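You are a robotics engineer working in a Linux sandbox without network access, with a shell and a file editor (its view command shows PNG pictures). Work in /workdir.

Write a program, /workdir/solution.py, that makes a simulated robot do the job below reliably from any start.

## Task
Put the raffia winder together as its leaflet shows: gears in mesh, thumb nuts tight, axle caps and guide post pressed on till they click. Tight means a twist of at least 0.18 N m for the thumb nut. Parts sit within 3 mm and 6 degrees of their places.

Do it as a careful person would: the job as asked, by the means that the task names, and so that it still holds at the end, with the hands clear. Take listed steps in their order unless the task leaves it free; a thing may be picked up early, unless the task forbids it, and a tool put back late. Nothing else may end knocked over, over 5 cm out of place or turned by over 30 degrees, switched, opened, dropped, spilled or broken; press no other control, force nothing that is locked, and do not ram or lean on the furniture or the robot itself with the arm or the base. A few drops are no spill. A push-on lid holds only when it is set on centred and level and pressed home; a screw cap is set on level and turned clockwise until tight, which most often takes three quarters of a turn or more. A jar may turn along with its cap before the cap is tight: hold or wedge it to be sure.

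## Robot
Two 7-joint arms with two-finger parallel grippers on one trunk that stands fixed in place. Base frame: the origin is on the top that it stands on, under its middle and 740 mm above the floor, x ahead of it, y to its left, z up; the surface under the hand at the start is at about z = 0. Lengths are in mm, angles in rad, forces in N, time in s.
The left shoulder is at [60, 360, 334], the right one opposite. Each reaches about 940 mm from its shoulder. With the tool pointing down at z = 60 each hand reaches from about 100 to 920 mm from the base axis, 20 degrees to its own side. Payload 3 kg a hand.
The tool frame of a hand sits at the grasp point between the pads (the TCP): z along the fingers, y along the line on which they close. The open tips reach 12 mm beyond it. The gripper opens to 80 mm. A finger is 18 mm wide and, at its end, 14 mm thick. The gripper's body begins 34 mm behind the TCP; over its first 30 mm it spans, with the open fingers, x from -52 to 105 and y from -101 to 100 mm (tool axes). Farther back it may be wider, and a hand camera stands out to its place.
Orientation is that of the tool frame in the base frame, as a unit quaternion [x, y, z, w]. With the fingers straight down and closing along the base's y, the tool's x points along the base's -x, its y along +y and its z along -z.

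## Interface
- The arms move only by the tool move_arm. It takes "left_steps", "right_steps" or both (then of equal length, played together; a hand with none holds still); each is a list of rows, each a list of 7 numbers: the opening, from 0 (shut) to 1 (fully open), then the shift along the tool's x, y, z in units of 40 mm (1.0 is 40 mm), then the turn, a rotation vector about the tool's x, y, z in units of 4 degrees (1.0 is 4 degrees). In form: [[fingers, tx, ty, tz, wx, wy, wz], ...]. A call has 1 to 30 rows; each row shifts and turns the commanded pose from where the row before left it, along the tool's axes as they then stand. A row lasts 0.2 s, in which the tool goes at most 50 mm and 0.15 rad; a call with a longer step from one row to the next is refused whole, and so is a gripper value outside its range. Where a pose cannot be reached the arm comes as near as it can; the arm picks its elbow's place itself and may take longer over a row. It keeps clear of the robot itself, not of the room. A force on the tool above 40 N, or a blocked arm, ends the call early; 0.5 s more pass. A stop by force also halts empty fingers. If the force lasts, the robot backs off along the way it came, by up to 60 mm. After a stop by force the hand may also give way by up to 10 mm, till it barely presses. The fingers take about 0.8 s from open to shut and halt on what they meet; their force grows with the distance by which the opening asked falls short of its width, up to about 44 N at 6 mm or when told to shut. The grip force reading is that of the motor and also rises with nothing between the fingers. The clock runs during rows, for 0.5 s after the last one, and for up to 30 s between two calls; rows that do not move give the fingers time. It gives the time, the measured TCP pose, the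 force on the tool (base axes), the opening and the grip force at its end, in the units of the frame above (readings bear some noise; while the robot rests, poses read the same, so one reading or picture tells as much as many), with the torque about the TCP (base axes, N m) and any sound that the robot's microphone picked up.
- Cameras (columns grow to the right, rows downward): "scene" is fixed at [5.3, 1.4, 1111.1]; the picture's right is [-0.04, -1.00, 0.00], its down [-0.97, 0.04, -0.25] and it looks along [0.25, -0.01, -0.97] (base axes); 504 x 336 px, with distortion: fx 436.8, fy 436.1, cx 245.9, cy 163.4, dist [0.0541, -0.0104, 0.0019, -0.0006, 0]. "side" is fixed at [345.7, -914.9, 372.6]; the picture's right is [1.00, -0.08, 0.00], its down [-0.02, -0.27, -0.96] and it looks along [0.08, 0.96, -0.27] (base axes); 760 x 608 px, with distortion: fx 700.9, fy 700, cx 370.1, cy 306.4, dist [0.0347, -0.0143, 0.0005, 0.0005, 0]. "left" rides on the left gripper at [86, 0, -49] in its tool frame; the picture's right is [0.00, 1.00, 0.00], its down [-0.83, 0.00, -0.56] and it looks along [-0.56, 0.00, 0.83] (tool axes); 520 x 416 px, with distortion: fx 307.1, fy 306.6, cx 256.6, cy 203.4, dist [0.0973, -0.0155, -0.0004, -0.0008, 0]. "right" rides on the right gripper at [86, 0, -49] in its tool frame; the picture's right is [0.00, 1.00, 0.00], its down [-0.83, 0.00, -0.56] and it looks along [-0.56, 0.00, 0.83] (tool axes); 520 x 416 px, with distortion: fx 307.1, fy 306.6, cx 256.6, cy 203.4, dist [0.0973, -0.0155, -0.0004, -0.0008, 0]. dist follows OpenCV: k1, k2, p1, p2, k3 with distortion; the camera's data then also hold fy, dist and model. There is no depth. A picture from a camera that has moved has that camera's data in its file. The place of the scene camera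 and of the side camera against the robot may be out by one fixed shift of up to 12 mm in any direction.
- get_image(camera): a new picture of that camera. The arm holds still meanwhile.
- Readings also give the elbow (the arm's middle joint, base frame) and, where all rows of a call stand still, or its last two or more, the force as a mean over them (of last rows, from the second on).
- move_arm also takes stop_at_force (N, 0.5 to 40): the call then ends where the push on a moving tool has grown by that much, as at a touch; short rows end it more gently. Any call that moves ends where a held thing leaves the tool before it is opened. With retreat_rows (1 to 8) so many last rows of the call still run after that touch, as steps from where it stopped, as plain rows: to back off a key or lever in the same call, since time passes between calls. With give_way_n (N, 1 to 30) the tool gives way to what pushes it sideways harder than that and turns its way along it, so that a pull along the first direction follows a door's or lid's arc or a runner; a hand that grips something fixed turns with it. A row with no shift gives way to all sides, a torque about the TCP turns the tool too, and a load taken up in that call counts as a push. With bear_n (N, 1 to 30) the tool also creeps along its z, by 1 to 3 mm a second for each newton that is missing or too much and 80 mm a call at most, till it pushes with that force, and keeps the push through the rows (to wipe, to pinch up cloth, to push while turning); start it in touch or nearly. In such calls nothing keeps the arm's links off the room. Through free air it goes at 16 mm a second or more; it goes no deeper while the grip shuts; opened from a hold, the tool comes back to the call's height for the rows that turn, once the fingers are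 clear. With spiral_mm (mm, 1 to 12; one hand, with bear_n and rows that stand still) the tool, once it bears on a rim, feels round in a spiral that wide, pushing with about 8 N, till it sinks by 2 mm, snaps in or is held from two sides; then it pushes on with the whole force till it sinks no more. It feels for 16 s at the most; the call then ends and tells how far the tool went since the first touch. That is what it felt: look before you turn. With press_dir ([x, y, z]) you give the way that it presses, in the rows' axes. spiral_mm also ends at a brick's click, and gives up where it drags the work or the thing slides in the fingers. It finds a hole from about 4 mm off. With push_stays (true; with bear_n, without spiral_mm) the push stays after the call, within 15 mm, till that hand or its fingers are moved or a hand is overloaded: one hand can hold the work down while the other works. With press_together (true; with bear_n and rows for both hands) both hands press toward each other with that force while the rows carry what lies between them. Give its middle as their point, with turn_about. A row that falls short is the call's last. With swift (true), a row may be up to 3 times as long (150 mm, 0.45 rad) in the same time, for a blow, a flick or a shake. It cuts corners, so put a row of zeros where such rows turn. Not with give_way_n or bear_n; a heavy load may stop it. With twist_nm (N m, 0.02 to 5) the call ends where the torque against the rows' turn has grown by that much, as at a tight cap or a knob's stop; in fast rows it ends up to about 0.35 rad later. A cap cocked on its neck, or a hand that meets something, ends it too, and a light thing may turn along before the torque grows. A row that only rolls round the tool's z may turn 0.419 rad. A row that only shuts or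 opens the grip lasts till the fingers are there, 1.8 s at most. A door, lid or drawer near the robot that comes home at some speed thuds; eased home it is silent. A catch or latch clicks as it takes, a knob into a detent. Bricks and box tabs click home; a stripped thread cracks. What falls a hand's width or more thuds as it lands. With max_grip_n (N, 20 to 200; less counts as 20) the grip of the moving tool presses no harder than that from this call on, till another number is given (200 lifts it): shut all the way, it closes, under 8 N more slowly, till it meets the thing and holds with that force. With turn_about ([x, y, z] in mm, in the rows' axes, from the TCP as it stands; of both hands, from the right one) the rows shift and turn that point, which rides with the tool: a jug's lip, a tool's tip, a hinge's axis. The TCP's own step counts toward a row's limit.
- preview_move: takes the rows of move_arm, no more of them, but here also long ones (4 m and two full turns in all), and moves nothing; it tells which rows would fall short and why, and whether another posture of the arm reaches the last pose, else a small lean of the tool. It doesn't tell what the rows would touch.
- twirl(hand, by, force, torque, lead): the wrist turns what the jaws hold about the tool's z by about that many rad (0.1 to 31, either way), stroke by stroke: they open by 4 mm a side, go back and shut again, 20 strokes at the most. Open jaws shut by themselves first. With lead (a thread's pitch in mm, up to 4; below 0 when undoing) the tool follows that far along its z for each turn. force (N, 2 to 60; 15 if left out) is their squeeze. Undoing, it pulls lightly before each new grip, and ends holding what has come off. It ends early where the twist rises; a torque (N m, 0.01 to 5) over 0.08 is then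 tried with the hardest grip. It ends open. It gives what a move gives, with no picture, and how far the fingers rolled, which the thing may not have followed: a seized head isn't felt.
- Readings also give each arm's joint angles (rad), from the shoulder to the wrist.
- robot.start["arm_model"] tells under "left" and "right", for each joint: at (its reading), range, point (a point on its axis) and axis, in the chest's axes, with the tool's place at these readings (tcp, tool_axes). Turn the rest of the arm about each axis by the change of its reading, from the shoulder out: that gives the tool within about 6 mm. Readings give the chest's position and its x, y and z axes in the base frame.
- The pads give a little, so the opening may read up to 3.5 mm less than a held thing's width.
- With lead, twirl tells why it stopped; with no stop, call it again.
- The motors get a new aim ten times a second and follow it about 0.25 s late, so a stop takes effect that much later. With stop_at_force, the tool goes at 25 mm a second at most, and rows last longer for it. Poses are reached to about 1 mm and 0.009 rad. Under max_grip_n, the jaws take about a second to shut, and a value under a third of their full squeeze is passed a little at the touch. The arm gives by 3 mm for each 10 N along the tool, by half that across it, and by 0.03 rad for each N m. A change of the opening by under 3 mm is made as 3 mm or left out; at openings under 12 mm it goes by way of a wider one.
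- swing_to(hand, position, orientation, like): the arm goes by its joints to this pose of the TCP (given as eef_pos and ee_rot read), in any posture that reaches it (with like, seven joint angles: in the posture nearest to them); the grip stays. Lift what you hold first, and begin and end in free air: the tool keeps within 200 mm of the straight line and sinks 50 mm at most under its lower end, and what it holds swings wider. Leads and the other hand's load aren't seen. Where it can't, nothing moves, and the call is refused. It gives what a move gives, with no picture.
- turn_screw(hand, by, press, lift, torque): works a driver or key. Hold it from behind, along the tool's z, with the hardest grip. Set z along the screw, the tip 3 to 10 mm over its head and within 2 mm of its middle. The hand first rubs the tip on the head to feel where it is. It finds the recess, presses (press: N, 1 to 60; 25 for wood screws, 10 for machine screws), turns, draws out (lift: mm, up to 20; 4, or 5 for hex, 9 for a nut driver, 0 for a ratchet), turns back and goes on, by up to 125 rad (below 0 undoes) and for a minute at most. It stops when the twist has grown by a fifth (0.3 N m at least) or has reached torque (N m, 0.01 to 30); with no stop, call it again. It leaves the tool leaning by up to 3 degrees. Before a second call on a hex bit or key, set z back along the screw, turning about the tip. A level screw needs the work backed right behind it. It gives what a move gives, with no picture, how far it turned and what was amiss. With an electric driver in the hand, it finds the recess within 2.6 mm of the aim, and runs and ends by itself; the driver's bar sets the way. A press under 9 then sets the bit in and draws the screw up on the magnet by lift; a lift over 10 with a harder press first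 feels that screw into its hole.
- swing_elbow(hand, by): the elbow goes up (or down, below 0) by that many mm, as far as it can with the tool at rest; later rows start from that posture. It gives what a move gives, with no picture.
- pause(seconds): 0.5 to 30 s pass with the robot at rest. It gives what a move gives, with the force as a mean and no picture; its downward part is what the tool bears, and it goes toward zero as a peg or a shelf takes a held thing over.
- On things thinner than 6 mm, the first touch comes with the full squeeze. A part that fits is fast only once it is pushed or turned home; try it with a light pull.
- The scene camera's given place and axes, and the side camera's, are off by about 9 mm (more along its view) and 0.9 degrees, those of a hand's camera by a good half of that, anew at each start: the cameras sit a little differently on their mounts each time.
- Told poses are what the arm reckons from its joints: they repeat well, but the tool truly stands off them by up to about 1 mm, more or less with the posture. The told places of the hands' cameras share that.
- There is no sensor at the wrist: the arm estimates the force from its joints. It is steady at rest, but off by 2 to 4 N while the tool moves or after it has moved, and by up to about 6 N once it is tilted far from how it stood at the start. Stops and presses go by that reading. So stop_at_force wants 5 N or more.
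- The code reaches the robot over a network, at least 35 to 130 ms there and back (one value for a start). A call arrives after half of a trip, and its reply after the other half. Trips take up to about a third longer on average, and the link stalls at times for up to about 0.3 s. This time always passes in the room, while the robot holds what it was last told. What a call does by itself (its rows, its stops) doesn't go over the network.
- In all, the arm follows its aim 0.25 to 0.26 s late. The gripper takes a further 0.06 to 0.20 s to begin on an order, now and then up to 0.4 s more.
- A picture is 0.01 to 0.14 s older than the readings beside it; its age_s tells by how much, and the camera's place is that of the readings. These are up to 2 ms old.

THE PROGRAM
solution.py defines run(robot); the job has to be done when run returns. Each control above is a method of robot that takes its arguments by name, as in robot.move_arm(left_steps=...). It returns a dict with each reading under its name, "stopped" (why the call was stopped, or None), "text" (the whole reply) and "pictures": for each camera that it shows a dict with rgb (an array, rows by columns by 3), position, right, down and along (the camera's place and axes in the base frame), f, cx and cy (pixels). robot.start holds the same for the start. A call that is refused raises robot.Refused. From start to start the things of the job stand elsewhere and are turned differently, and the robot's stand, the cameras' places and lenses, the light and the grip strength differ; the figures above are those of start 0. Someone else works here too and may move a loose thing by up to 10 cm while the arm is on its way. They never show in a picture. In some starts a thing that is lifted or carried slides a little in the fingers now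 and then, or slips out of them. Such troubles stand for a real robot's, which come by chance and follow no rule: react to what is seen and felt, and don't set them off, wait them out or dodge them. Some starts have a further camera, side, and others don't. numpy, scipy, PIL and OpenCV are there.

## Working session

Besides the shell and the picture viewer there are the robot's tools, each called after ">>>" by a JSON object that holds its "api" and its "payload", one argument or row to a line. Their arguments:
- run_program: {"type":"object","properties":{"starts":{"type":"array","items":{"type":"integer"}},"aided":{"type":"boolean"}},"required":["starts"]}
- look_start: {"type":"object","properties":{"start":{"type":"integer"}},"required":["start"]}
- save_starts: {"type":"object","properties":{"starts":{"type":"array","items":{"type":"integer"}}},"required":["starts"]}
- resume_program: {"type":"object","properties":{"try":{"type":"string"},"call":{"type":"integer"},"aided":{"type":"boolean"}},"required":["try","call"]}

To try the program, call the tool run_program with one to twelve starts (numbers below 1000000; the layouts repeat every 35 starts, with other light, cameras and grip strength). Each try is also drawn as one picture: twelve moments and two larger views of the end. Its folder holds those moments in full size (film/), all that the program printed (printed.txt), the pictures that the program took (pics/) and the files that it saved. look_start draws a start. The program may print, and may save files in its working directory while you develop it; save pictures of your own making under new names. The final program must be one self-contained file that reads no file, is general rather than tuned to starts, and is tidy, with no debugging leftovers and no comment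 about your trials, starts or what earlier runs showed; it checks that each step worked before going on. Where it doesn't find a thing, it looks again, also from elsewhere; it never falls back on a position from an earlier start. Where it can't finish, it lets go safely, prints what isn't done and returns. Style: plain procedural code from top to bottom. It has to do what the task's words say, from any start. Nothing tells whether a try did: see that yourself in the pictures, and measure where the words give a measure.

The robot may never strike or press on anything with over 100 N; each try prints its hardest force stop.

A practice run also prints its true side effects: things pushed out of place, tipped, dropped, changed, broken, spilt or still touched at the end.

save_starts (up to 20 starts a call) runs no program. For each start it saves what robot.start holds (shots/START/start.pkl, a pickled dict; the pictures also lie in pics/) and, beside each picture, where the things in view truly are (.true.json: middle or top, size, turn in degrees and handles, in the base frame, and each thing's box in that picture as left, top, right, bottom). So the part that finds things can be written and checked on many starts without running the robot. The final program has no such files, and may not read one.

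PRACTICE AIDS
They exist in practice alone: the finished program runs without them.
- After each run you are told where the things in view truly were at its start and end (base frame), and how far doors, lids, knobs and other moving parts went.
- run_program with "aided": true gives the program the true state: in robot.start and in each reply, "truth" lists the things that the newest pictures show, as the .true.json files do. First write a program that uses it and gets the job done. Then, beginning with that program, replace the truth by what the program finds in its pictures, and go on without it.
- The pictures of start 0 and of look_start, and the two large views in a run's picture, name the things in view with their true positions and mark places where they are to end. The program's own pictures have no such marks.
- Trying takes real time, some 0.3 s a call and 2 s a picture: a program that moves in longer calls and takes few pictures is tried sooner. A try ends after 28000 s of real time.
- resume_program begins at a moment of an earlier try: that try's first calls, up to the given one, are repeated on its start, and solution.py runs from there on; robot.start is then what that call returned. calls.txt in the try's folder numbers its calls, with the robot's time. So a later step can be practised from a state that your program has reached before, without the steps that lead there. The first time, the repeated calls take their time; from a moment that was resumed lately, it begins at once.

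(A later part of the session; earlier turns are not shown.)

```bash
cd /workdir && cat src/e_map.py src/f_parts.py
```

```text
# ------------------------------------------------------------------------ keeping track of things

def loose(kind):
    """The loose parts of a kind that are known, the surest first and no more than there can be."""
    fitted = sum(part['kind'] == kind for part in state['fitted'])
    parts = sorted((part for part in state['loose'] if part['kind'] == kind), key=lambda part: -part['score'])
    return parts[:LOOSE.get(kind, 1) - fitted]


def missing(kind):
    held = [load for load in state['load'].values() if load]
    return LOOSE.get(kind, 1) - len(loose(kind)) - sum(part['kind'] == kind for part in state['fitted'] + held)


def forget(part):
    for name in ('loose', 'fitted'):
        state[name] = [other for other in state[name] if other is not part]
    state['last seen'][part['kind']] = part['pose'][0] * [1, 1, 0]


def on_free_table(place):
    """Whether a place lies in the kit's part of the table, and not under the base, the guard or the stand."""
    x, y, _ = local(state['kit']['right'], place)
    return -400 < x < WALL[0] and abs(y) < 580 and all(
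        beside(thing['kind'], thing['pose'], place) for thing in all_things() if thing['kind'] in ('base', 'guard', 'stand'))


def take_in(view):
    """Brings the list of loose parts up to date with a view."""
    eye = view['camera'][0]
    for part in [part for part in state['loose'] if part['kind'] in LOOSE]:
        others = all_things(part)
        if edges_in(view, part['kind'], part['pose'], others)[2] > 0.8:
            pose, score = examine(view, part['kind'], part['pose'], others)
            nearer = np.linalg.norm(eye - pose[0]) < max(230, np.linalg.norm(part['eye'] - pose[0]))
            still_there = part['score'] > SURE and np.linalg.norm(pose[0] - part['pose'][0]) < 2
            if nearer and score < DOUBTFUL - 0.15 * still_there:
                forget(part)
            elif nearer or score > part['score']:
                part.update(pose=pose, score=max(score, part['score']), eye=eye)
    parts = [part for part in state['loose'] if part['kind'] in LOOSE]
    for thing in sightings(view, [kind for kind in LOOSE if loose(kind) or missing(kind)], all_things(*parts)):
        if on_free_table(thing['pose'][0]) and not any(
                part['kind'] == thing['kind'] and explained(thing, part) for part in parts):
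            parts.append(thing)
    state['loose'] = [part for part in state['loose'] if part['kind'] not in LOOSE] + without_rivals(parts)
    state['loose'] = [part for part in state['loose']
                      if part['score'] > SURE + 0.1 or any(part is other for other in loose(part['kind']))]


def view_of(target, distance, yaws=(0, 40, -40, 80, -80)):
    """A view of a place on the table, by whichever hand gets there."""
    for hand in sorted(HANDS, key=lambda hand: np.linalg.norm(target - SHOULDER[hand])):
        bearing = to_polar(hand, upright(target))[0]
        view = look_from(hand, [viewpoint(target, distance, bearing + yaw, tilt)
                                for yaw in yaws for tilt in (28, 42, 12, 55)])
        if view:
            return view
    return None


def search_for(kinds):
    """Looks closely at doubtful parts, round where missing ones were last seen, and then all over the table."""
    last = [state['last seen'][kind] for kind in kinds if missing(kind) and kind in state['last seen']]
    grid = placed(state['kit']['right'], mesh([-260, -30, 220], [-420, -210, 0, 210, 420], [0]))
    places = last + sorted(grid, key=lambda place: np.linalg.norm(place - last[0]) if last else place[1])
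    looked_at = []
    while True:
        doubtful = [part for kind in kinds for part in loose(kind)
                    if part['score'] < SURE and all(part is not other for other in looked_at)]
        if doubtful:
            looked_at.append(doubtful[0])
            view = view_of(doubtful[0]['pose'][0], 200)
        elif places and any(missing(kind) for kind in kinds):
            view = view_of(places.pop(0), 300)
        else:
            return
        if view:
            take_in(view)


def set_kit(kit, leaflet):
    state['kit'] = dict.fromkeys(HANDS, kit)
    state['fixed'] = fixtures(kit, leaflet)
    state['loose'] = [dict(kind=kind, pose=compose(kit, upright(place)), score=1)
                      for kind, place in (('guard', GUARD_REST), ('post', POST_STAND))]


def survey():
    """Finds the base and the leaflet, calibrates the hand cameras and lists the loose parts."""
    kit, _ = find_base([make_view(state['robot'].start['pictures']['scene'])], [380, 0], 400, range(-88, 90, 4))
    set_kit(kit, compose(kit, upright([150, 0, 0])))
    places = placed(kit, [[170, 340, 0], [-150, 370, 0], [-130, 130, 0], [-130, -130, 0], [-150, -370, 0], [170, -340, 0]])
    views = [view for view in (view_of(place, 390) for place in places) if view]
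    kit, match = find_base(views, kit[0], 60, yaw_of(kit[1]) + np.arange(-6, 7))
    if match < 0.4:
        raise Trouble('the base is not to be seen')
    set_kit(kit, find_leaflet(views, kit))
    kits = {}
    for hand in HANDS[::-1]:
        state['fix'][hand], kits[hand], close = calibrate_hand(hand, kit)
        views += close
    views = [corrected(view, state['fix'][view['hand']]) for view in views]
    set_kit(kits['right'], find_leaflet(views, kits['right']))
    state['kit'] = kits
    for view in views:
        take_in(view)
    search_for(list(LOOSE))


def calibrate_hand(hand, kit):
    """Looks at the base from several sides; gives the camera's fix, the kit's pose and the views."""
    views = []
    for yaw, along in ((-90, 0), (-45, -40), (0, -110), (0, 110), (45, 40), (90, 0)):
        poses = [viewpoint(placed(kit, [0, y, 30]), distance, yaw_of(kit[1]) + yaw, tilt)
                 for y in (along, along + 70 * SIDE[hand], along - 70 * SIDE[hand])
                 for distance, tilt in ((235, 0), (260, 12))]
        views.append(look_from(hand, poses))
    views = [view for view in views if view]
    fix, kit, match = calibrate(views, kit) if len(views) >= 3 else (None, None, 0)
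    if match < 0.4:
        raise Trouble(f'the {hand} camera does not make out the base')
    return fix, kit, views


# ------------------------------------------------------------------------------- handling one part

def opening_for(kind):
    return 80 if kind == 'guard' else min(SHAPES[kind]['hold'][0] + 12, 80)


def grips_of(part, tilts):
    """Tool poses from which a part can be gripped, each with a cost."""
    height = SHAPES[part['kind']]['hold'][1]
    if part['kind'] == 'guard':
        rolls = (0, 4, 8) if part['pose'][0][2] > 10 else (0,)
        for along, yaw, roll, off in mesh(range(-42, 43, 7), (90, -90), rolls, (0, 8, 15)):
            tool = [-off, along, height + TIPS - (22 + off / 2) * np.sin(np.radians(roll))], turn(y=-roll) @ tool_axes(yaw)
            yield compose(part['pose'], tool), (along / 40) ** 2 + roll / 4 + off / 15
        return
    for (tilt, off), yaw in itertools.product([(tilt, 0) for tilt in tilts] + [(0, -4), (0, 4), (tilts[-1], 4)], range(0, 360, 15)):
        axes, middle = tool_axes(yaw, tilt), np.array([off - 5 * np.sin(np.radians(tilt)), 0, 8])
        lowest = min(axes[2] @ ([x, 0, TIPS] - middle) for x in (-9, 9))
        yield (part['pose'][0] + (height - lowest) * UP - axes @ middle, axes), (tilt / 22) ** 2 + abs(off) / 4


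def grip_between(tool, part):
    """The part's pose in the tool's frame once the fingers have centred it."""
    position, axes = compose(inverse(tool), part['pose'])
    return position * [1, 0, 1], axes


def backed_off(tool, distance=60):
    return shifted(tool, distance * unit(UP - tool[1][:, 2]))


def tool_at(seat, grip, lowest=0):
    """The tool's pose for a part on its seat, or above that if the tool may go no lower."""
    tool = compose(seat, inverse(grip))
    return shifted(tool, UP * max(0, lowest - tool[0][2]))


def seat_options(hand, kind, grip, job, cloud, known):
    """The job's seats that this grip reaches, with their costs, the cheapest first."""
    options = []
    for seat in job['seats']:
        tool = tool_at(seat, grip, job['lowest'])
        key = hand, *np.round(tool[0]), *np.round(tool[1].flat, 2)
        if key not in known:
            known[key] = pose_cost(hand, tool, opening_for(kind) - 4, cloud)
            known[key] += sum(pose_cost(hand, (tool[0], turn(z=swing) @ tool[1]), opening_for(kind), cloud) / 4
                              for swing in job.get('swing', ()))
        options.append((known[key], seat))
    return sorted((option for option in options if option[0] < np.inf), key=lambda option: option[0])


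def grip_options(part, tilts, without=()):
    """The hands and tool poses that can take a part, with their costs, the cheapest first."""
    cloud, options = cloud_of(all_things(*without)), []
    for tool, cost in grips_of(part, tilts):
        for hand in HANDS:
            tried = any(hand == other and np.linalg.norm(pose[0] - tool[0]) < 12
                        and np.linalg.norm(turn_vector(pose[1].T @ tool[1])) < 20 for other, pose in state['no good'])
            if not tried and strain(hand, backed_off(tool)) < np.inf:
                options.append((cost + pose_cost(hand, tool, opening_for(part['kind']), cloud), hand, tool))
    return sorted((option for option in options if option[0] < np.inf), key=lambda option: option[0])


def direct_plan(part, job, without=()):
    """The cost, hand and tool pose of the best grip that takes a part straight to its seat."""
    cloud, known, best = cloud_of(all_things(part, *without)), {}, (np.inf, None, None)
    for cost, hand, tool in grip_options(part, job['tilts'], without):
        cost += 0.4 * state['parked'][hand]
        if cost < best[0]:
            seats = seat_options(hand, part['kind'], grip_between(tool, part), job, cloud, known)
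            if seats and cost + seats[0][0] < best[0]:
                best = cost + seats[0][0], hand, tool
    return best


def pick_up(part, hand, tool):
    """Looks at a part from nearby, grips it and lifts it; tells whether it is in the hand."""
    kind, before = part['kind'], part['pose']
    park(other_hand(hand))
    if not travel(hand, backed_off(tool), opening_for(kind)):
        state['no good'].append((hand, tool))
        return False
    view = look(hand)
    take_in(view)
    if kind not in LOOSE:
        part['pose'], match = fit_pose([view], kind, before, np.array([2, 2, 0.2, 0, 0, 1]), all_things(part))
    tool = shifted(tool, part['pose'][0] - before[0])
    if all(other is not part for other in state['loose']) or pose_cost(
            hand, tool, opening_for(kind), cloud_of(all_things())) == np.inf:
        return False
    touched = move(hand, [backed_off(tool, 40), tool], step=5, rest=1, stop_at_force=10)['stopped']
    if np.linalg.norm(tool_pose(hand)[0] - tool[0]) < (2.5 if touched else 5):
        set_opening(hand, 0, max_grip_n=20 if kind in SOFT else 200)
        if -5 < grip_width(hand) - SHAPES[kind]['hold'][0] < 2:
            forget(part)
            state['load'][hand] = dict(kind=kind, grip=grip_between(tool_pose(hand), part))
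        else:
            set_opening(hand, opening_for(kind))
    move(hand, [backed_off(tool)], step=20)
    return bool(state['load'][hand])


def check_grip(hand, view):
    """Looks whether the held part has slid or turned in the fingers; gives the match of its outline."""
    load, tool = state['load'][hand], view['tool']
    kind, before = load['kind'], compose(tool, load['grip'])
    frame, yaw_freedom = turn(z=to_polar(hand, tool)[[0, 3]].sum()), 3 * ('period' in SHAPES[kind])
    pose, match = fit_pose([view], kind, before, np.array([0.05, 0.1, 0.05, 0, 0, yaw_freedom]), frame=frame)
    slid, _ = search_pose([view], kind, pose, mesh([0], [0], np.arange(-12, 6, 0.5)))
    slid, slid_match = fit_pose([view], kind, slid, np.array([0.3, 0.1, 2, 0, 1, yaw_freedom]), frame=frame)
    if slid_match > match + 0.15 and np.linalg.norm(slid[0] - pose[0]) > 2:
        pose, match = slid, slid_match
    load['grip'] = compose(inverse(tool), pose)
    return match


def let_go(hand, clear_of):
    """Opens the fingers and lifts them above the given height; gives the part as it was left."""
    load = state['load'][hand]
    part = dict(kind=load['kind'], pose=compose(tool_pose(hand), load['grip']), score=1, eye=tool_pose(hand)[0])
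    state['load'][hand] = None
    set_opening(hand, opening_for(part['kind']) - 4)
    tool = tool_pose(hand)
    move(hand, [shifted(tool, UP * max(45, clear_of + 30 - tool[0][2]))], step=20, rest=1)
    return part


def spot_job(kind, spot, cloud):
    """The job of standing a part on a place of the table, turned any way that leaves room round it."""
    seats = [upright(spot, yaw) for yaw in range(0, 360, 15)]
    return dict(seats=[seat for seat in seats if beside(kind, seat, cloud[0]).min() > 20], lowest=0)


def best_spot(part, hand, grip, toward, cost_after):
    """The cost and the job of standing a part on the free place that best suits what is to come."""
    kind, cloud = part['kind'], cloud_of(all_things(part))
    spots = mesh(range(120, 561, 20), range(-500, 501, 20), [0])
    room = cdist(spots[:, :2], cloud[0][:, :2]).min(1) + 1
    detour = cdist(spots, [part['pose'][0], toward]).sum(1) / 250
    options = []
    for i in np.argsort(detour + (70 / room) ** 2):
        if len(options) < 12 and room[i] > 40 and on_free_table(spots[i]) and all(
                np.linalg.norm(spots[i] - job['seats'][0][0]) > 55 for _, job in options):
            job = spot_job(kind, spots[i], cloud)
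            for cost, seat in seat_options(hand, kind, grip, job, cloud, {})[:1]:
                options.append((detour[i] / 2 + cost + cost_after(dict(part, pose=seat)), job))
    return min(options, key=lambda option: option[0], default=(np.inf, None))


def set_down(hand, job):
    """Stands the held part on a free place of the table."""
    load = state['load'][hand]
    for _, seat in seat_options(hand, load['kind'], load['grip'], job, cloud_of(all_things()), {})[:4]:
        if travel(hand, shifted(tool_at(seat, load['grip']), 30 * UP)):
            check_grip(hand, look(hand))
            move(hand, [shifted(tool_at(seat, load['grip']), -2 * UP)], step=4, stop_at_force=7)
            part = let_go(hand, height_of(load['kind']))
            state['loose'].append(dict(part, pose=upright(part['pose'][0] * [1, 1, 0], yaw_of(part['pose'][1]))))
            return
    raise Trouble(f'the {load["kind"]} cannot be set down')


def aside_plan(part, toward, cost_after):
    """The cost, hand, tool pose and job of the best way to stand a part elsewhere on the table."""
    options, best = grip_options(part, ALL_TILTS), (np.inf, None, None, None)
    for hand in HANDS:
        for cost, _, tool in [option for option in options if option[1] == hand][:1]:
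            if cost + 3 < best[0]:
                spot_cost, job = best_spot(part, hand, grip_between(tool, part), toward, cost_after)
                best = min(best, (cost + spot_cost, hand, tool, job), key=lambda plan: plan[0])
    return best


def clear_away(part, place):
    """The plan that takes a part well away from a place."""
    return aside_plan(part, part['pose'][0], lambda moved: (90 / (beside(moved['kind'], moved['pose'], place) + 1)) ** 4)


def next_move(kind, job):
    """The part to pick up next for a job, the hand, its pose, and the job of setting it down on the way, if any.

    A part that no grip takes straight to its seat goes by way of the table; one that is hemmed in is freed first.
    """
    plans = [(*direct_plan(part, job), None, part) for part in loose(kind)]
    for part in loose(kind):
        if min(plan[0] for plan in plans) > GOOD_PLAN:
            plans.append((*aside_plan(part, job['seats'][0][0], lambda moved: direct_plan(moved, job, [part])[0]), part))
    for part in loose(kind):
        for other in state['loose']:
            if min(plan[0] for plan in plans) > 2 * GOOD_PLAN and other is not part and other['kind'] != 'post' and \
                    beside(other['kind'], other['pose'], part['pose'][0]) < 110:
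                for freed, _, _ in grip_options(part, ALL_TILTS, [other])[:1]:
                    cost, *plan = clear_away(other, part['pose'][0])
                    plans.append((cost + freed + 3, *plan, other))
    cost, hand, tool, aside, part = min(plans, key=lambda plan: plan[0])
    if cost == np.inf:
        raise Trouble(f'the {kind} cannot be gripped')
    return part, hand, tool, aside


def fetch(kind, job):
    """Gets a part into a hand, in a grip that suits its seat; gives the hand."""
    for _ in range(10):
        if not loose(kind):
            search_for([kind])
        if not loose(kind):
            raise Trouble(f'no {kind} is to be seen')
        part, hand, tool, aside = next_move(kind, job)
        if pick_up(part, hand, tool):
            if not aside:
                return hand
            set_down(hand, aside)
    raise Trouble(f'the {kind} does not stay in the fingers')
```

```bash
cd /workdir && cat src/g_steps.py; cat dev.py; cat extra.py
```

```text
# ------------------------------------------------------------------------------ fitting the parts

def job_for(place, height, yaws=range(0, 360, 15), along=None, **more):
    """Where a part is to sit: on the pin at this place of the base, its underside at this height."""
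    seats = [compose(state['kit']['right'], upright([0, place if along is None else along, height], yaw)) for yaw in yaws]
    top = PINS[place][1] if place in PINS else 18
    return {'seats': seats, 'tip': top, 'entry': top, 'lowest': top - PALM_ROOM, 'tilts': (0, 12, 25), **more}


def bring_over(hand, job):
    """Takes the held part to just above its pin and measures part and base there; gives the seat."""
    load = state['load'][hand]
    for _, seat in seat_options(hand, load['kind'], load['grip'], job, cloud_of(all_things()), {})[:5]:
        seat = compose(state['kit'][hand], compose(inverse(state['kit']['right']), seat))
        lift = UP * (job['tip'] + 14 - seat[0][2])
        if travel(hand, compose(shifted(seat, lift), inverse(load['grip']))):
            view = look(hand)
            match = check_grip(hand, view)
            others = state['fitted'] + state['loose'] + [dict(kind=load['kind'], pose=compose(view['tool'], load['grip']))]
            kit, base_match = fit_pose([view], 'base', state['kit'][hand], np.array([0.5, 0.5, 0.2, 0, 0, 0.1]), others)
            return compose(kit, compose(inverse(state['kit'][hand]), seat))
    raise Trouble(f'the {load["kind"]} cannot be taken to its place')


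def underside(hand):
    return placed(tool_pose(hand), state['load'][hand]['grip'][0])[2]


def lower(hand, seat, job):
    """Feels the held part down its pin: it circles on the tip, and turns on teeth or on a square."""
    grip, twists, spirals = state['load'][hand]['grip'], list(job.get('twists', ())), [2.5, 4]
    above = compose(shifted(seat, UP * (job['entry'] + 4 - seat[0][2])), inverse(grip))
    move(hand, [above], step=12, rest=1)
    settle(hand, above)
    depth = tool_at(seat, grip, job['lowest'] + 1.5)[0][2]
    while tool_pose(hand)[0][2] > depth + 3:
        tool = tool_pose(hand)
        move(hand, [shifted(tool, UP * (depth - 1.5 - tool[0][2]))], step=3, stop_at_force=job.get('push', 14))
        part = compose(tool_pose(hand), grip)
        if tool_pose(hand)[0][2] < depth + 3:
            break
        if part[0][2] < job['entry'] - 4 and twists:
            lifted = [shifted(part, 3 * UP), (part[0] + 3 * UP, turn(z=twists.pop(0)) @ seat[1])]
            move(hand, [compose(pose, inverse(grip)) for pose in lifted], step=12, rest=1)
        elif spirals:
            move(hand, [], rest=2, bear_n=9, spiral_mm=spirals.pop(0), press_dir=(-UP @ tool[1]).tolist())
        else:
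            move(hand, [shifted(tool, UP * (job['tip'] + 14 - underside(hand)))], step=10)
            raise Trouble(f'the {state["load"][hand]["kind"]} does not go down its pin')


def screw(hand, seat):
    """Turns a thumb nut down in short strokes, until the twist shows twice running that it is tight."""
    end = seat[0] + UP * (TIPS - 2), tool_axes(to_polar(hand, tool_pose(hand))[[0, 3]].sum() - 48)
    wide, tight = [34 / 80, 0, 0, 0, 0, 0], [22.5 / 80, 0, 0, 0, 0, 0]
    stroke = [wide + [-6]] * 4 + [tight + [0]] + [tight + [6]] * 4 + [tight + [0]] * 2
    state['opening'][hand], twists = 34, []
    for _ in range(30):
        reply = call('move_arm', **{hand + '_steps': [wide + [0]] + rows_along(hand, [end], 48) + stroke})
        twists.append(reply[hand + '_moment'][2])
        if len(twists) > 4 and min(twists[-2:]) > np.median(twists[:-2]) + 0.25:
            break


def press(hand, seat):
    """Presses a cap or the post on until it clicks."""
    move(hand, [shifted(tool_pose(hand), -14 * UP)], step=2, stop_at_force=30)


def confirm(hand, part, seat):
    """Looks whether a part sits on its seat, and lists it as fitted if so."""
    kind, view = part['kind'], look(hand)
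    pose, _ = search_pose([view], kind, upright(seat[0], yaw_of(part['pose'][1])), mesh([0], [0], range(-3, 16)),
                          yaw_trials(kind) if 'teeth' in SHAPES[kind] else [0], all_things())
    pose, match = fit_pose([view], kind, pose, np.array([0.4, 0.4, 2, 0, 0, 4 * ('period' in SHAPES[kind])]), all_things())
    state['fitted'].append(dict(kind=kind, pose=pose))
    return True


def fit(kind, job):
    hand = fetch(kind, job)
    seat = bring_over(hand, job)
    lower(hand, seat, job)
    if 'finish' in job:
        job['finish'](hand, seat)
    part = let_go(hand, max(job['tip'], seat[0][2] + height_of(kind)))
    confirm(hand, part, seat)


def yaw_on_base(kind):
    part = next(part for part in state['fitted'] if part['kind'] == kind)
    return yaw_of(state['kit']['right'][1].T @ part['pose'][1])


def meshing_yaws(kind, neighbour):
    """The yaws at which a gear's gaps take the teeth of the gear before it."""
    own, other = (360 / SHAPES[gear]['teeth'] for gear in (kind, neighbour))
    phase = (yaw_on_base(neighbour) + 90) / other
    return 90 + (0.5 - phase + np.arange(SHAPES[kind]['teeth'])) * own


def job_of(kind, place):
    if kind == 'bush':
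        return job_for(place, 18)
    if kind == 'small gear':
        return job_for(place, 28)
    if kind == 'middle gear':
        return job_for(place, 28, meshing_yaws(kind, 'small gear'), twists=(2.5, -2.5, 5, -5, 7.5, -7.5, 10, -10))
    if kind == 'large gear':
        yaws = [yaw for yaw in meshing_yaws(kind, 'middle gear') if abs(wrap(yaw, 90)) <= 9]
        return job_for(place, 28, yaws, twists=(2, -2, 4, -4, 6, -6, 8, -8))
    if kind == 'pillar':
        return job_for(place, 18, entry=52.5)
    if kind == 'guard':
        return job_for(place, 46, [0], along=-53, entry=52.5, lowest=0)
    if kind == 'nut':
        return job_for(place, 58, tilts=(0,), swing=(-48, 48), finish=screw)
    if kind == 'reel':
        return job_for(place, 52.7, entry=126, twists=(12, 24, 36, 48, 60, 72, 84))
    if kind == 'wheel':
        return job_for(place, 52.7, [-90 + wrap(yaw_on_base('large gear'), 90)], twists=(2, -2, 4, -4, 6, -6))
    if kind == 'core':
        return job_for(place, 57.3, entry=106)
    if kind == 'flange':
        return job_for(place, 105.3)
    if kind == 'cap':
        return job_for(place, PINS[place][1] - 8, tilts=(0,), lowest=0, finish=press)
    if kind == 'spool':
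        return job_for(place, 18)
    return job_for(place, 5, tilts=(0,), entry=11, finish=press)


STEPS = [('bush', TALL_AXLE), ('bush', SHORT_AXLE), ('bush', MEDIUM_AXLE), ('small gear', TALL_AXLE),
         ('middle gear', SHORT_AXLE), ('large gear', MEDIUM_AXLE), ('pillar', NEAR_STUD), ('pillar', FAR_STUD),
         ('guard', TALL_AXLE), ('nut', FAR_STUD), ('nut', NEAR_STUD), ('reel', TALL_AXLE), ('wheel', MEDIUM_AXLE),
         ('core', TALL_AXLE), ('flange', TALL_AXLE), ('cap', TALL_AXLE), ('cap', MEDIUM_AXLE), ('spool', WOODEN_PIN),
         ('post', POST_HOLE)]


def begin(robot):
    state.clear()
    state.update({'robot': robot, 'reading': robot.start, 'fitted': [], 'last seen': {}, 'no good': [], 'mount': {},
                  'fix': dict.fromkeys(HANDS, np.zeros(6)), 'opening': dict.fromkeys(HANDS, 80),
                  'load': dict.fromkeys(HANDS), 'parked': dict.fromkeys(HANDS, False)})
    for hand in HANDS:
        state['mount'][hand] = compose(inverse(tool_pose(hand)), make_view(robot.start['pictures'][hand])['told'])


def run(robot):
    begin(robot)
    survey()
    for kind, place in STEPS:
        fit(kind, job_of(kind, place))


# DEV ONLY
import pickle, base64, traceback, time
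np.set_printoptions(suppress=True, precision=1, linewidth=200)
DEV = dict(n=0, log=[], tag='', cpu=0)
NAME={'brass bush':'bush','hand wheel':'wheel','card core':'core','top flange':'flange','small raffia spool':'spool','thumb nut':'nut','gear guard':'guard'}
def say(*a): print(f'[{DEV["n"]}]', *a)
def _wrap(name, after=None, before=None):
    f = globals().get(name)
    if f is None: return
    def g(*a, **k):
        pre = before(*a, **k) if before else None
        r = f(*a, **k)
        if after: after(r, pre, *a, **k)
        return r
    globals()[name] = g
def _truth(kind, near):
    T = DEV.get('truth') or []
    T = T['things'] if isinstance(T, dict) else T
    L = [x for x in T if NAME.get(x['name'], x['name']) == kind]
    if not L: return None
    x = min(L, key=lambda x: np.linalg.norm(np.array(x['centre']) - near))
    return x
def _err(kind, pose):
    x = _truth(kind, pose[0])
    if x is None: return ''
    c = placed(pose, [0, 0, height_of(kind) / 2])
    s = f'err {c - np.array(x["centre"])} tilt {x["tilt"]}'
    if 'period' in SHAPES[kind]:
        s += f' yawerr {wrap(yaw_of(pose[1]) - x["yaw"] - (11.25 if kind == "middle gear" else 90 if kind == "guard" else 0), 360 / SHAPES[kind].get("teeth", 2 if kind=="guard" else 4)):.1f}'
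    return s
def _call(r, pre, control, **k):
    DEV['n'] += 1
    if control == 'get_image':
        DEV['truth'] = r.get('truth')
        DEV['log'].append(dict(name=f'{DEV["n"]} {DEV["tag"]}', hand=k['camera'], pic=r['pictures'][k['camera']], truth=r.get('truth'),
                               r={a: b for a, b in state['reading'].items() if a != 'pictures'},
                               state=pickle.dumps({a: b for a, b in state.items() if a not in ('robot', 'reading')})))
    elif control == 'preview_move':
        if 'every row' not in r['text']: say('PREVIEW', r['text'][:160].replace('\n', ' '))
    else:
        extra = [l for l in r['text'].split('\n') if not l.startswith(('left_', 'right_', 't:', 'chest', 'left joints', 'right joints', 'stop', 'truth'))]
        h = k.get('hand') or ('left' if 'left_steps' in k else 'right')
        if r['stopped'] or extra or DEV.get('verbose'):
            say(' ', control[:5], h[0], tool_pose(h)[0], 'F', np.array(r[h + '_force']), 'Mz', r[h + '_moment'][2], 'w', r[h + '_grip_width'], '|', (r['stopped'] or '')[11:95], '|', ' '.join(extra)[:300])
        if abs(r[h + '_joint angles'][2]) > 0.9 and abs(DEV.get('q3' + h, 0)) <= 0.9: say('ELBOW', h, np.array(r[h + '_joint angles']), r[h + '_elbow'])
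        DEV['q3' + h] = r[h + '_joint angles'][2]
def _d(h, t):
    c = to_polar(h, t); return f'{h[0]}{c[1]:.0f} y{c[3]:.0f} t{c[4]:.0f} ro{c[5]:.0f}'
_wrap('call', _call)
_wrap('pick_up', lambda r, pre, part, hand, tool: say('pick', part['kind'], part['pose'][0], _d(hand, tool), 'score', round(part['score'], 2), r, 'w', grip_width(hand), _err(part['kind'], part['pose'])))
def _cg(r, pre, hand, view):
    load = state['load'][hand]
    if not load: return
    say('grip', np.round(r, 2), 'moved', load['grip'][0] - pre[0], turn_vector(load['grip'][1] @ pre[1].T), _err(load['kind'], compose(view['tool'], load['grip'])))
_wrap('check_grip', _cg, lambda hand, view: state['load'][hand]['grip'])
_wrap('bring_over', lambda r, pre, hand, job: say('over', _d(hand, tool_pose(hand)), 'seat', r[0], 'shift', (r[0] - job['seats'][0][0])))
_wrap('lower', lambda r, pre, hand, seat, job: say('lowered to', round(underside(hand), 1), 'off', (placed(tool_pose(hand), state['load'][hand]['grip'][0]) - seat[0])[:2]))
def _conf(r, pre, hand, part, seat, *a):
    if state['fitted'] and state['fitted'][-1]['kind'] == part['kind']:
        p = state['fitted'][-1]
        say('confirm', r, p['pose'][0] - seat[0], 'yaw', round(yaw_of(p['pose'][1]), 1), round(yaw_of(part['pose'][1]), 1), 'score', round(p.get('score', 0), 2), _err(p['kind'], p['pose']))
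    else: say('confirm', r)
_wrap('confirm', _conf)
_wrap('set_down', lambda r, pre, hand, job: say('set down', state['loose'][-1]['pose'][0]))
_wrap('search_for', None, lambda kinds: say('search', [k for k in kinds if missing(k) > 0], [(p['kind'], round(p['score'], 2)) for p in state['loose'] if p['score'] < SURE]))
_wrap('calibrate_hand', lambda r, pre, hand, kit: say('calib', hand, r[0], r[1][0], round(yaw_of(r[1][1]), 2), len(r[2])))
_wrap('survey', lambda r, pre: say('survey', 'leaflet', [local(state['kit']['right'], f['pose'][0]) for f in state['fixed'] if f['kind'] == 'leaflet'], ' '.join(f'{p["kind"]}:{p["score"]:.2f}' for p in state['loose'])))
def _save(i):
    pickle.dump(dict({a: b for a, b in state.items() if a not in ('robot', 'reading')}, n=DEV['n'], i=i), open(f'state_{i}.pkl', 'wb'))
def _fit_before(kind, *a):
    i = len(state['fitted']); _save(i); DEV['tag'] = kind
    say('=====', i, kind, 't', state['reading']['t'])
    if i >= UNTIL: raise KeyboardInterrupt
_wrap('fit', None, _fit_before)
_run = run
def run(robot):
    global survey, STEPS
    if RESUME:
        saved = pickle.loads(base64.b64decode(RESUME))
        DEV['n'] = saved.pop('n'); STEPS = STEPS[saved.pop('i'):]
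        survey = lambda: state.update(saved)
        def _begin(robot): state.update(robot=robot, reading=robot.start)
        globals()['begin'] = _begin
    try:
        _run(robot)
    except KeyboardInterrupt:
        pass
    except Exception:
        print(traceback.format_exc()[-1500:])
    finally:
        say('end t', state['reading']['t'], 'cpu', round(time.process_time()))
        pickle.dump(DEV['log'], open('log.pkl', 'wb'))

def screw(hand, seat):
    set_opening(hand,34)
    end = seat[0] + UP * (TIPS - 2), tool_axes(to_polar(hand, tool_pose(hand))[[0, 3]].sum() - 48)
    move(hand,[end])
    R=lambda o,k=0:[o/80,0,0,0,0,0,k]
    last=[None,0,0]
    def report(tag):
        t=state['reading']['t'];look(hand);x=_truth('nut',seat[0])
        d=0 if last[0] is None else (last[0]-x['yaw']+20)%360-20
        last[0]=x['yaw'];last[1]+=d
        say(tag,'turned',d,'sum',last[1],'z',x['foot_top_z'],'dt',round(t-last[2],1),'tool yaw',round(to_polar(hand, tool_pose(hand))[[0, 3]].sum(),1),'grip',state['reading'][hand+'_grasp_force'],np.array(state['reading'][hand+'_joint angles']));last[2]=state['reading']['t']
    report('start')
    def stroke(o,c,a,b,n=4): return [R(o)]+[R(o,-6)]*n+[R(o)]*a+[R(c)]+[R(c,6)]*n+[R(c)]*b
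    for v in [(34,22.5,0,0),(34,22.5,1,1),(34,22.5,2,2),(34,22.5,2,0),(34,22.5,0,2),(34,20,1,1),(34,0,1,1),(31,22.5,1,1),(34,22.5,1,1),(34,22.5,2,2),(34,22.5,2,2),(34,22.5,2,2),(34,22.5,2,2),(34,22.5,2,2),(34,22.5,2,2)]:
        if last[1]>2000: v=(34,22.5,2,2)
        if last[1]>2120: break
        call('move_arm',**{hand+'_steps':stroke(*v)*2});report(v)
    for rep in range(2):
        call('move_arm',**{hand+'_steps':[R(34)]+[R(34,-6)]*2+[R(34,-3)]+[R(34)]*2+[R(34,1.5)]*2+[R(34)]+[R(0)]+[R(0)]*2})
        for i in range(8):
            call('move_arm',**{hand+'_steps':[R(0,1.5)]+[R(0)]*2})
        report('slow')
    for tw in (0.2,0.3,0.4):
        call('move_arm',**{hand+'_steps':[R(34)]+[R(34,-6)]*2+[R(34)]*2+[R(34,1.5)]*2+[R(34)]+[R(0)]+[R(0)]*2})
        call('move_arm',**{hand+'_steps':[R(0,0.75)]*12},twist_nm=tw);report(tw)
    raise KeyboardInterrupt
```

```bash
cd /workdir && cat src/b_vision.py src/c_detect.py
```

```text
# --------------------------------------------------------------------------------------- pictures

def make_view(picture, tool=None, opening=80):
    """A picture with its camera's data, its edges, and the hand that took it."""
    rgb = picture['rgb'].astype(np.float32)
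    tones = cv2.GaussianBlur(16 * np.sqrt(rgb + 8), (0, 0), 0.7)
    logs = np.log(cv2.GaussianBlur(rgb, (0, 0), 1.0) + 6)
    tints = np.dstack([logs[..., 0] - logs[..., 1], logs[..., 2] - logs[..., 1], logs.mean(2)])
    tints -= np.median(tints[(np.hypot(tints[..., 0], tints[..., 1]) < 0.35) & (tints[..., 2] > 4)], 0)
    axes = Rotation.from_matrix(np.array([picture['right'], picture['down'], picture['along']]).T).as_matrix()
    told = np.array(picture['position'], float), axes
    lens = picture['f'], picture.get('fy', picture['f']), picture['cx'], picture['cy'], *picture['dist']
    return dict(tones=tones, grain=cv2.GaussianBlur(grain(tones), (0, 0), 1.0), tints=tints, told=told, camera=told,
                lens=lens, tool=tool, opening=opening)


def grain(tones):
    """The direction of the edges at each pixel, as a doubled angle whose length tells how distinct it is."""
    across, down = (cv2.Sobel(tones, cv2.CV_32F, *order, scale=1 / 8) for order in ((1, 0), (0, 1)))
    a, b, c = (across * across).mean(2), (down * down).mean(2), (across * down).mean(2)
    return np.dstack([a - b, 2 * c]) / (a + b + 4)[..., None]


def corrected(view, fix):
    """The view with its camera shifted and turned on its mount."""
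    return dict(view, camera=compose(view['told'], (fix[:3], turn(*fix[3:6]))))


def project(view, points):
    seen = local(view['camera'], points)
    f, fy, cx, cy, k1, k2, p1, p2, k3 = view['lens']
    depth = np.maximum(seen[..., 2], 1e-3)
    x, y = np.clip(seen[..., 0] / depth, -1.3, 1.3), np.clip(seen[..., 1] / depth, -1.3, 1.3)
    r2 = x * x + y * y
    bulge = 1 + r2 * (k1 + r2 * (k2 + r2 * k3))
    return np.stack([f * (x * bulge + 2 * p1 * x * y + p2 * (r2 + 2 * x * x)) + cx,
                     fy * (y * bulge + p1 * (r2 + 2 * y * y) + 2 * p2 * x * y) + cy], -1)


def sample(image, pixels, mode=cv2.INTER_LINEAR):
    """The image's values at a table of pixels."""
    values = cv2.remap(image, pixels.astype(np.float32), None, mode, borderMode=cv2.BORDER_REPLICATE)
    return values.reshape(*pixels.shape[:2], -1)


def in_frame(view, pixels, margin=3):
    size = np.array(view['tones'].shape[1::-1])
    return ((pixels > margin) & (pixels < size - 1 - margin)).all(-1)


def in_sight(view, points, others=(), margin=1):
    """Which points lie in the picture, hidden neither by the fingers nor by the other things."""
    eye = view['camera'][0]
    shown = in_frame(view, project(view, points))
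    if view['tool']:
        for mirror in ([1, 1, 1], [1, -1, 1]):
            pad = [0, view['opening'] / 2, 0]
            seen, origin = (local(view['tool'], p) * mirror - pad for p in (points, eye))
            for x0, x1, y0, y1, front in FINGER_BOXES:
                shown &= ~behind_box(seen, origin, np.array([x0, y0, -40]) - margin, np.array([x1, y1, front]) + margin)
    for other in others:
        seen, origin = local(other['pose'], points), local(other['pose'], eye)
        if other['kind'] == 'leaflet':
            slab = upright([0, 0, 0])[0], turn(y=np.degrees(np.arcsin(LEAFLET_SLOPE[0])))
            shown &= ~behind_box(local(slab, seen), local(slab, origin), [-5, -215, 0], [30, 215, 310])
        else:
            shown &= ~behind_shape(other['kind'], seen, origin, margin)
    return shown


def edges_in(view, kind, pose, others=()):
    """The edges of a thing that the view should show, in its own frame, and their share of all its edges."""
    points, directions = outline(kind, local(pose, view['camera'][0]))
    shown = in_sight(view, placed(pose, points), others)
    return points[shown], directions[shown], shown.mean()


def edge_match(view, points, directions):
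    """For rows of points: how well the picture's edges run along the given directions, up to 1."""
    pixels = project(view, points)
    along = unit(project(view, points + 0.2 * directions) - pixels)
    found = sample(view['grain'], pixels)
    match = found[..., 0] * (along[..., 1] ** 2 - along[..., 0] ** 2) - 2 * found[..., 1] * along.prod(-1)
    return (match * in_frame(view, pixels)).mean(-1)


def edge_gaps(image, view, points, directions, reach):
    """For each point: its pixel, the normal there, how far along it the picture's edge lies, and a weight."""
    pixels = project(view, points)
    along = unit(project(view, points + 0.2 * directions) - pixels)
    normals = along[:, ::-1] * [1, -1]
    steps = np.arange(-reach - 1, reach + 1.01, 0.5)
    cuts = pixels[:, None] + steps[:, None] * normals[:, None]
    profile = sum(sample(image, cuts + k * along[:, None], cv2.INTER_CUBIC) for k in (-1, 0, 1)) / 3
    slope = np.sqrt(((profile[:, 2:] - profile[:, :-2]) ** 2).mean(2))
    steps, before, middle, after = steps[2:-2], slope[:, :-2], slope[:, 1:-1], slope[:, 2:]
    peaks = (middle >= after) & (middle > before)
    best = np.argmax(peaks * np.sqrt(middle) * np.exp(-(steps / reach) ** 2), 1)
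    a, b, c = (values[np.arange(len(points)), best] for values in (before, middle, after))
    gaps = steps[best] + 0.25 * np.clip((a - c) / np.minimum(a - 2 * b + c, -1e-6), -1, 1)
    return pixels, normals, gaps, 4 * peaks.any(1) * b * b / (b * b + 16) / (1 + (gaps / (0.35 * reach)) ** 2)


def nudged(pose, change, frame=np.eye(3)):
    """The pose shifted and turned in place, along and about the axes of the frame."""
    return pose[0] + frame @ change[:3], turn(*(frame @ change[3:])) @ pose[1]


def search_pose(views, kind, pose, shifts, yaws=(0,), others=()):
    """The best of the shifted and turned poses, with its match."""
    best = pose, -1
    for yaw in yaws:
        trial = pose[0], pose[1] @ turn(z=yaw)
        total, weight = np.zeros(len(shifts)), 1e-9
        for view in views:
            points, directions, share = edges_in(view, kind, trial, others)
            if len(points) >= 8:
                total += share * edge_match(view, placed(trial, points) + shifts[:, None], directions @ trial[1].T)
                weight += share
        if total.max() / weight > best[1]:
            best = shifted(trial, shifts[total.argmax()]), total.max() / weight
    return best


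def fit_pose(views, kind, pose, freedom, others=(), frame=np.eye(3), reaches=(3, 2.5, 2, 2)):
    """Draws a thing's outline onto the edges in the views; freedom tells how far it may shift and turn."""
    change, stiffness = np.zeros(6), 1 / np.maximum(freedom, 1e-3) ** 2
    for reach in reaches:
        normal, pull = np.diag(stiffness), -stiffness * change
        trial = nudged(pose, change, frame)
        for view in views:
            points, directions, _ = edges_in(view, kind, trial, others)
            if len(points) < 8:
                continue
            pixels, normals, gaps, weights = edge_gaps(view['tones'], view, placed(trial, points),
                                                       directions @ trial[1].T, reach)
            slopes = np.stack([((project(view, placed(nudged(trial, step, frame), points)) - pixels) * normals).sum(1)
                               for step in 0.01 * np.eye(6)], 1) / 0.01
            normal += slopes.T @ (slopes * weights[:, None])
            pull += slopes.T @ (weights * gaps)
        change += np.linalg.solve(normal, pull)
    return search_pose(views, kind, nudged(pose, change, frame), np.zeros((1, 3)), others=others)


def flatten(view, image, xs, ys, z):
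    """The image as it lies on a level plane, rows along x and columns along y, and where it is known."""
    pixels = project(view, mesh(xs, ys, [z]).reshape(len(xs), len(ys), 3))
    return sample(image, pixels), in_frame(view, pixels)


# ------------------------------------------------------------- the base, the cameras, the leaflet

def woodiness(view):
    warmth = view['tints'][..., 0] - view['tints'][..., 1]
    return np.clip((warmth - np.percentile(warmth, 25) - 0.3) / 0.3, 0, 1).astype(np.float32)


def find_base(views, middle, reach, yaws, cell=4):
    """The pose and match of the wooden bar of the base's size that stands out best."""
    steps = np.arange(-reach - 220, reach + 221, cell)
    xs, ys = middle[0] + steps, middle[1] + steps
    flats = [flatten(view, woodiness(view), xs, ys, 12) for view in views]
    wood = sum(flat[..., 0] * known for flat, known in flats) / np.maximum(sum(known for _, known in flats), 1)
    offsets = mesh(*[np.arange(-220, 221, cell)] * 2, [0])
    best = None, -1
    for yaw in yaws:
        beyond = (np.abs(offsets @ turn(z=yaw))[:, :2] - [43, 186]).max(1)
        bar, border = np.clip(0.5 - beyond / cell, 0, 1), np.clip(0.5 - (np.abs(beyond - 12) - 12) / cell, 0, 1)
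        pattern = (bar / bar.sum() - border / border.sum()).reshape(int(len(offsets) ** 0.5), -1)
        match = cv2.matchTemplate(wood.astype(np.float32), pattern.astype(np.float32), cv2.TM_CCORR)
        if match.max() > best[1]:
            row, column = np.unravel_index(match.argmax(), match.shape)
            best = upright([xs[row] + 220, ys[column] + 220, 0], yaw), match.max()
    return best


def calibrate(views, kit):
    """How a hand's camera sits on its mount and where that hand finds the kit, with the outline's match."""
    spread = np.array([6, 6, 9, 0.6, 0.6, 0.6, 8, 8, 2])
    values = np.zeros(9)

    def model(view, guess):
        return corrected(view, guess), nudged(kit, np.array([guess[6], guess[7], 0, 0, 0, guess[8]]))

    for reach in (30, 20, 12, 6, 5, 4, 3, 3, 2, 2):
        normal, pull = np.diag(1 / spread ** 2), -values / spread ** 2
        for view in views:
            seen, pose = model(view, values)
            eye = local(pose, seen['camera'][0])
            if reach > 5:
                points, directions = join(rectangle(18, 42, 185))
                points[(np.cross(directions, UP) * (eye - points)).sum(1) > 0, 2] = 0
                image = 90 * woodiness(view)
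            else:
                guard = outline('guard', eye - GUARD_REST)
                points, directions = join([outline('base', eye), (guard[0] + GUARD_REST, guard[1])])
                image = view['tones']
            pixels, normals, gaps, weights = edge_gaps(image, seen, placed(pose, points), directions @ pose[1].T, reach)
            weights *= in_sight(seen, placed(pose, points), margin=3)
            moved = [model(view, values + step) for step in 0.01 * np.eye(9)]
            slopes = np.stack([((project(v, placed(p, points)) - pixels) * normals).sum(1) for v, p in moved], 1) / 0.01
            own, own_pull = slopes.T @ (slopes * weights[:, None]), slopes.T @ (weights * gaps)
            # Each view's told pose has a small error of its own, which is eliminated here.
            share = own[:, :6] @ np.linalg.inv(own[:6, :6] + np.diag(1 / np.repeat([0.3, 0.04], 3) ** 2))
            normal += own - share @ own[:6]
            pull += own_pull - share @ own_pull[:6]
        values += np.linalg.solve(normal, pull)
    pose = model(views[0], values)[1]
    match = search_pose([corrected(view, values) for view in views], 'base', pose, np.zeros((1, 3)))[1]
    return values[:6], pose, match


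def find_leaflet(views, kit):
    """The pose of the leaflet behind the base, by its edges and the lines between its pictures."""
    pose = compose(kit, upright([170, 0, 0]))
    blurred = [dict(view, grain=cv2.GaussianBlur(view['grain'], (0, 0), 1.5)) for view in views]
    pose, _ = search_pose(blurred, 'leaflet', pose, mesh(range(-36, 40, 3), range(-75, 76, 3), [0]) @ kit[1].T,
                          np.arange(-6, 6.1, 1))
    pose, _ = search_pose(views, 'leaflet', pose, mesh(range(-3, 4), range(-3, 4), [0]), np.arange(-1, 1.1, 0.25))
    return shifted(pose, kit[1][:, 0] * max(0, GUARD_REST[0] + 43 - local(kit, pose[0])[0]))


# -------------------------------------------------------------------------------- the loose parts

def likeness(kind, tints):
    """How much each colour is that of the part, from 0 to 1."""
    saturation = np.hypot(tints[..., 0], tints[..., 1])
    if kind in GREYS:
        darkest, lightest = GREYS[kind]
        within = np.minimum(tints[..., 2] - darkest, lightest - tints[..., 2])
        return np.clip(3 - saturation / 0.12, 0, 1) * np.clip(0.5 + within / 0.2, 0, 1)
    hue, least = HUES[kind]
    off = np.abs(wrap(np.degrees(np.arctan2(tints[..., 1], tints[..., 0])) - hue))
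    pale = np.clip(3.5 - saturation / 0.14, 0, 1) if kind == 'core' else 1
    return np.clip(2 * saturation / least - 1, 0, 1) * np.clip(2 - off / (12 + 1.2 / least), 0, 1) * pale


def colour_match(view, kind, pose, others):
    _, _, bottom, top, radius = solids(kind, -3.6)[0]
    points = np.vstack([ring(0, 0, top, radius - 1.8)[0], ring(0, 0, (bottom + top) / 2, radius)[0]])
    points = placed(pose, points[~behind_shape(kind, points, local(pose, view['camera'][0]))])
    points = points[in_sight(view, points, others)]
    return likeness(kind, sample(view['tints'], project(view, points)[None])).mean() if len(points) else 0


def hints(view, kinds, levels=(0,), cell=1.25):
    """Places where the view shows a circle or a patch of colour that could be the top of a standing part."""
    eye, axes = view['camera']
    corners = mesh([-0.85, 0.85], [-0.68, 0.68], [1]) @ axes.T
    corners = eye + corners * eye[2] / np.maximum(-corners[:, 2:], 0.6)
    xs, ys = (np.arange(corners[:, i].min(), corners[:, i].max(), cell) for i in (0, 1))
    tones, known = flatten(view, view['tones'], xs, ys, 0)
    edges = grain(tones) * known[..., None]
    tints = flatten(view, view['tints'], xs, ys, 0)[0]
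    found = []
    for kind, level in [(kind, level) for kind in kinds for level in levels]:
        _, _, _, top, radius = solids(kind, -2)[0]
        scale = eye[2] / (eye[2] - top - level)
        if not 1 < scale < 2.5:
            continue
        size = int((radius + 8) * scale / cell)
        dx, dy = np.mgrid[-size:size + 1, -size:size + 1] * cell / scale
        out, angle = np.hypot(dx, dy), np.arctan2(dx, dy)
        face = ((out < radius) & (out > 0.8 * radius - 3)).astype(np.float32)
        colour = (likeness(kind, tints) * known).astype(np.float32)
        if 'teeth' in SHAPES[kind]:
            around = ((out > radius + 5) & (out < radius + 8)).astype(np.float32)
            response = cv2.filter2D(colour, -1, face / face.sum() - around / around.sum())
        else:
            radii = [radius] + [mark[3] for mark in SHAPES[kind].get('rings', []) if mark[2] == top]
            rims = sum(np.exp(-((out - r) * scale / cell) ** 2) for r in radii)
            response = sum(cv2.filter2D(edges[..., i], -1, rims / rims.sum() * wave(2 * angle))
                           for i, wave in enumerate((np.cos, np.sin)))
            response = response * np.minimum(0.3 + cv2.filter2D(colour, -1, face / face.sum()), 1)
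        rows, columns = np.nonzero((response == cv2.dilate(response, np.ones((11, 11)))) & (response > 0.25))
        for i in np.argsort(-response[rows, columns])[:LOOSE[kind] + 5]:
            place = eye[:2] + (np.array([xs[rows[i]], ys[columns[i]]]) - eye[:2]) / scale
            found.append((kind, upright([*place, level])))
    return found


def yaw_trials(kind):
    if 'period' not in SHAPES[kind]:
        return [0]
    return np.arange(0, SHAPES[kind]['period'], 90 / SHAPES[kind].get('teeth', 12))


def examine(view, kind, pose, others, reach=4):
    """A part's best pose near the given one, and how sure the view makes it, from 0 to about 0.8."""
    steps = np.linspace(-reach, reach, 7 if np.linalg.norm(view['camera'][0] - pose[0]) > 260 else 13)
    pose, _ = search_pose([view], kind, pose, mesh(steps, steps, [0]), yaw_trials(kind), others)
    pose, match = fit_pose([view], kind, pose, np.array([3, 3, 0.2, 0, 0, 5 * ('period' in SHAPES[kind])]), others)
    share = edges_in(view, kind, pose, others)[2]
    colour = colour_match(view, kind, pose, others)
    bonus = 0.1 + 1.2 / SHAPES[kind]['teeth'] if 'teeth' in SHAPES[kind] else 0
    return pose, (match + bonus) * min(1, 0.25 + 1.25 * colour) * min(1, share / 0.8)


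def explained(thing, other):
    """Whether the other thing takes up this thing's room, hid its middle when it was seen, or was taken for it."""
    middle = placed(thing['pose'], [[0, 0, solids(thing['kind'])[0][3] - 1]])
    if other['kind'] in LOOSE and beside(other['kind'], other['pose'], middle)[0] < radius_of(thing['kind']) - 7 \
            and abs(other['pose'][0][2] - thing['pose'][0][2]) < 15:
        return True
    if other['kind'] == thing['kind']:
        middle += 60 * unit(middle - thing['eye'])
    return other['kind'] != 'leaflet' and behind_shape(other['kind'], local(other['pose'], middle),
                                                       local(other['pose'], thing['eye']), 2)[0]


def merit(thing):
    """Ranks rival sightings: clear, large and near ones come first."""
    return thing['score'] + radius_of(thing['kind']) / 60 - np.linalg.norm(thing['eye'] - thing['pose'][0]) / 1500


def without_rivals(things):
    kept = []
    for thing in sorted(things, key=merit, reverse=True):
        if not any(explained(thing, other) for other in kept):
            kept.append(thing)
    return kept


def sightings(view, kinds, others, levels=(0,)):
    """The standing parts that a view may show, apart from the other things."""
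    found = []
    for kind, pose in hints(view, kinds, levels):
        thing = dict(kind=kind, pose=pose, eye=view['camera'][0])
        if colour_match(view, kind, pose, others) > 0.25 and not any(explained(thing, other) for other in others):
            thing['pose'], thing['score'] = examine(view, kind, pose, others)
            found += [thing] * bool(thing['score'] > DOUBTFUL)
    return found


def fixtures(kit, leaflet):
    """The things that stand still: the kit's base and holders, the leaflet, and the robot's feet."""
    things = [('base', kit), ('stand', compose(kit, upright(POST_STAND))), ('leaflet', leaflet),
              ('wall', compose(kit, upright(WALL))), ('mast', upright([0, 0, 0]))]
    things += [('rest', compose(kit, upright([GUARD_REST[0], y, 0]))) for y in (-75, 75)]
    things += [('pedestal', upright([*SHOULDER[hand][:2], 0], 0)) for hand in HANDS]
    return [dict(kind=kind, pose=pose) for kind, pose in things]
```

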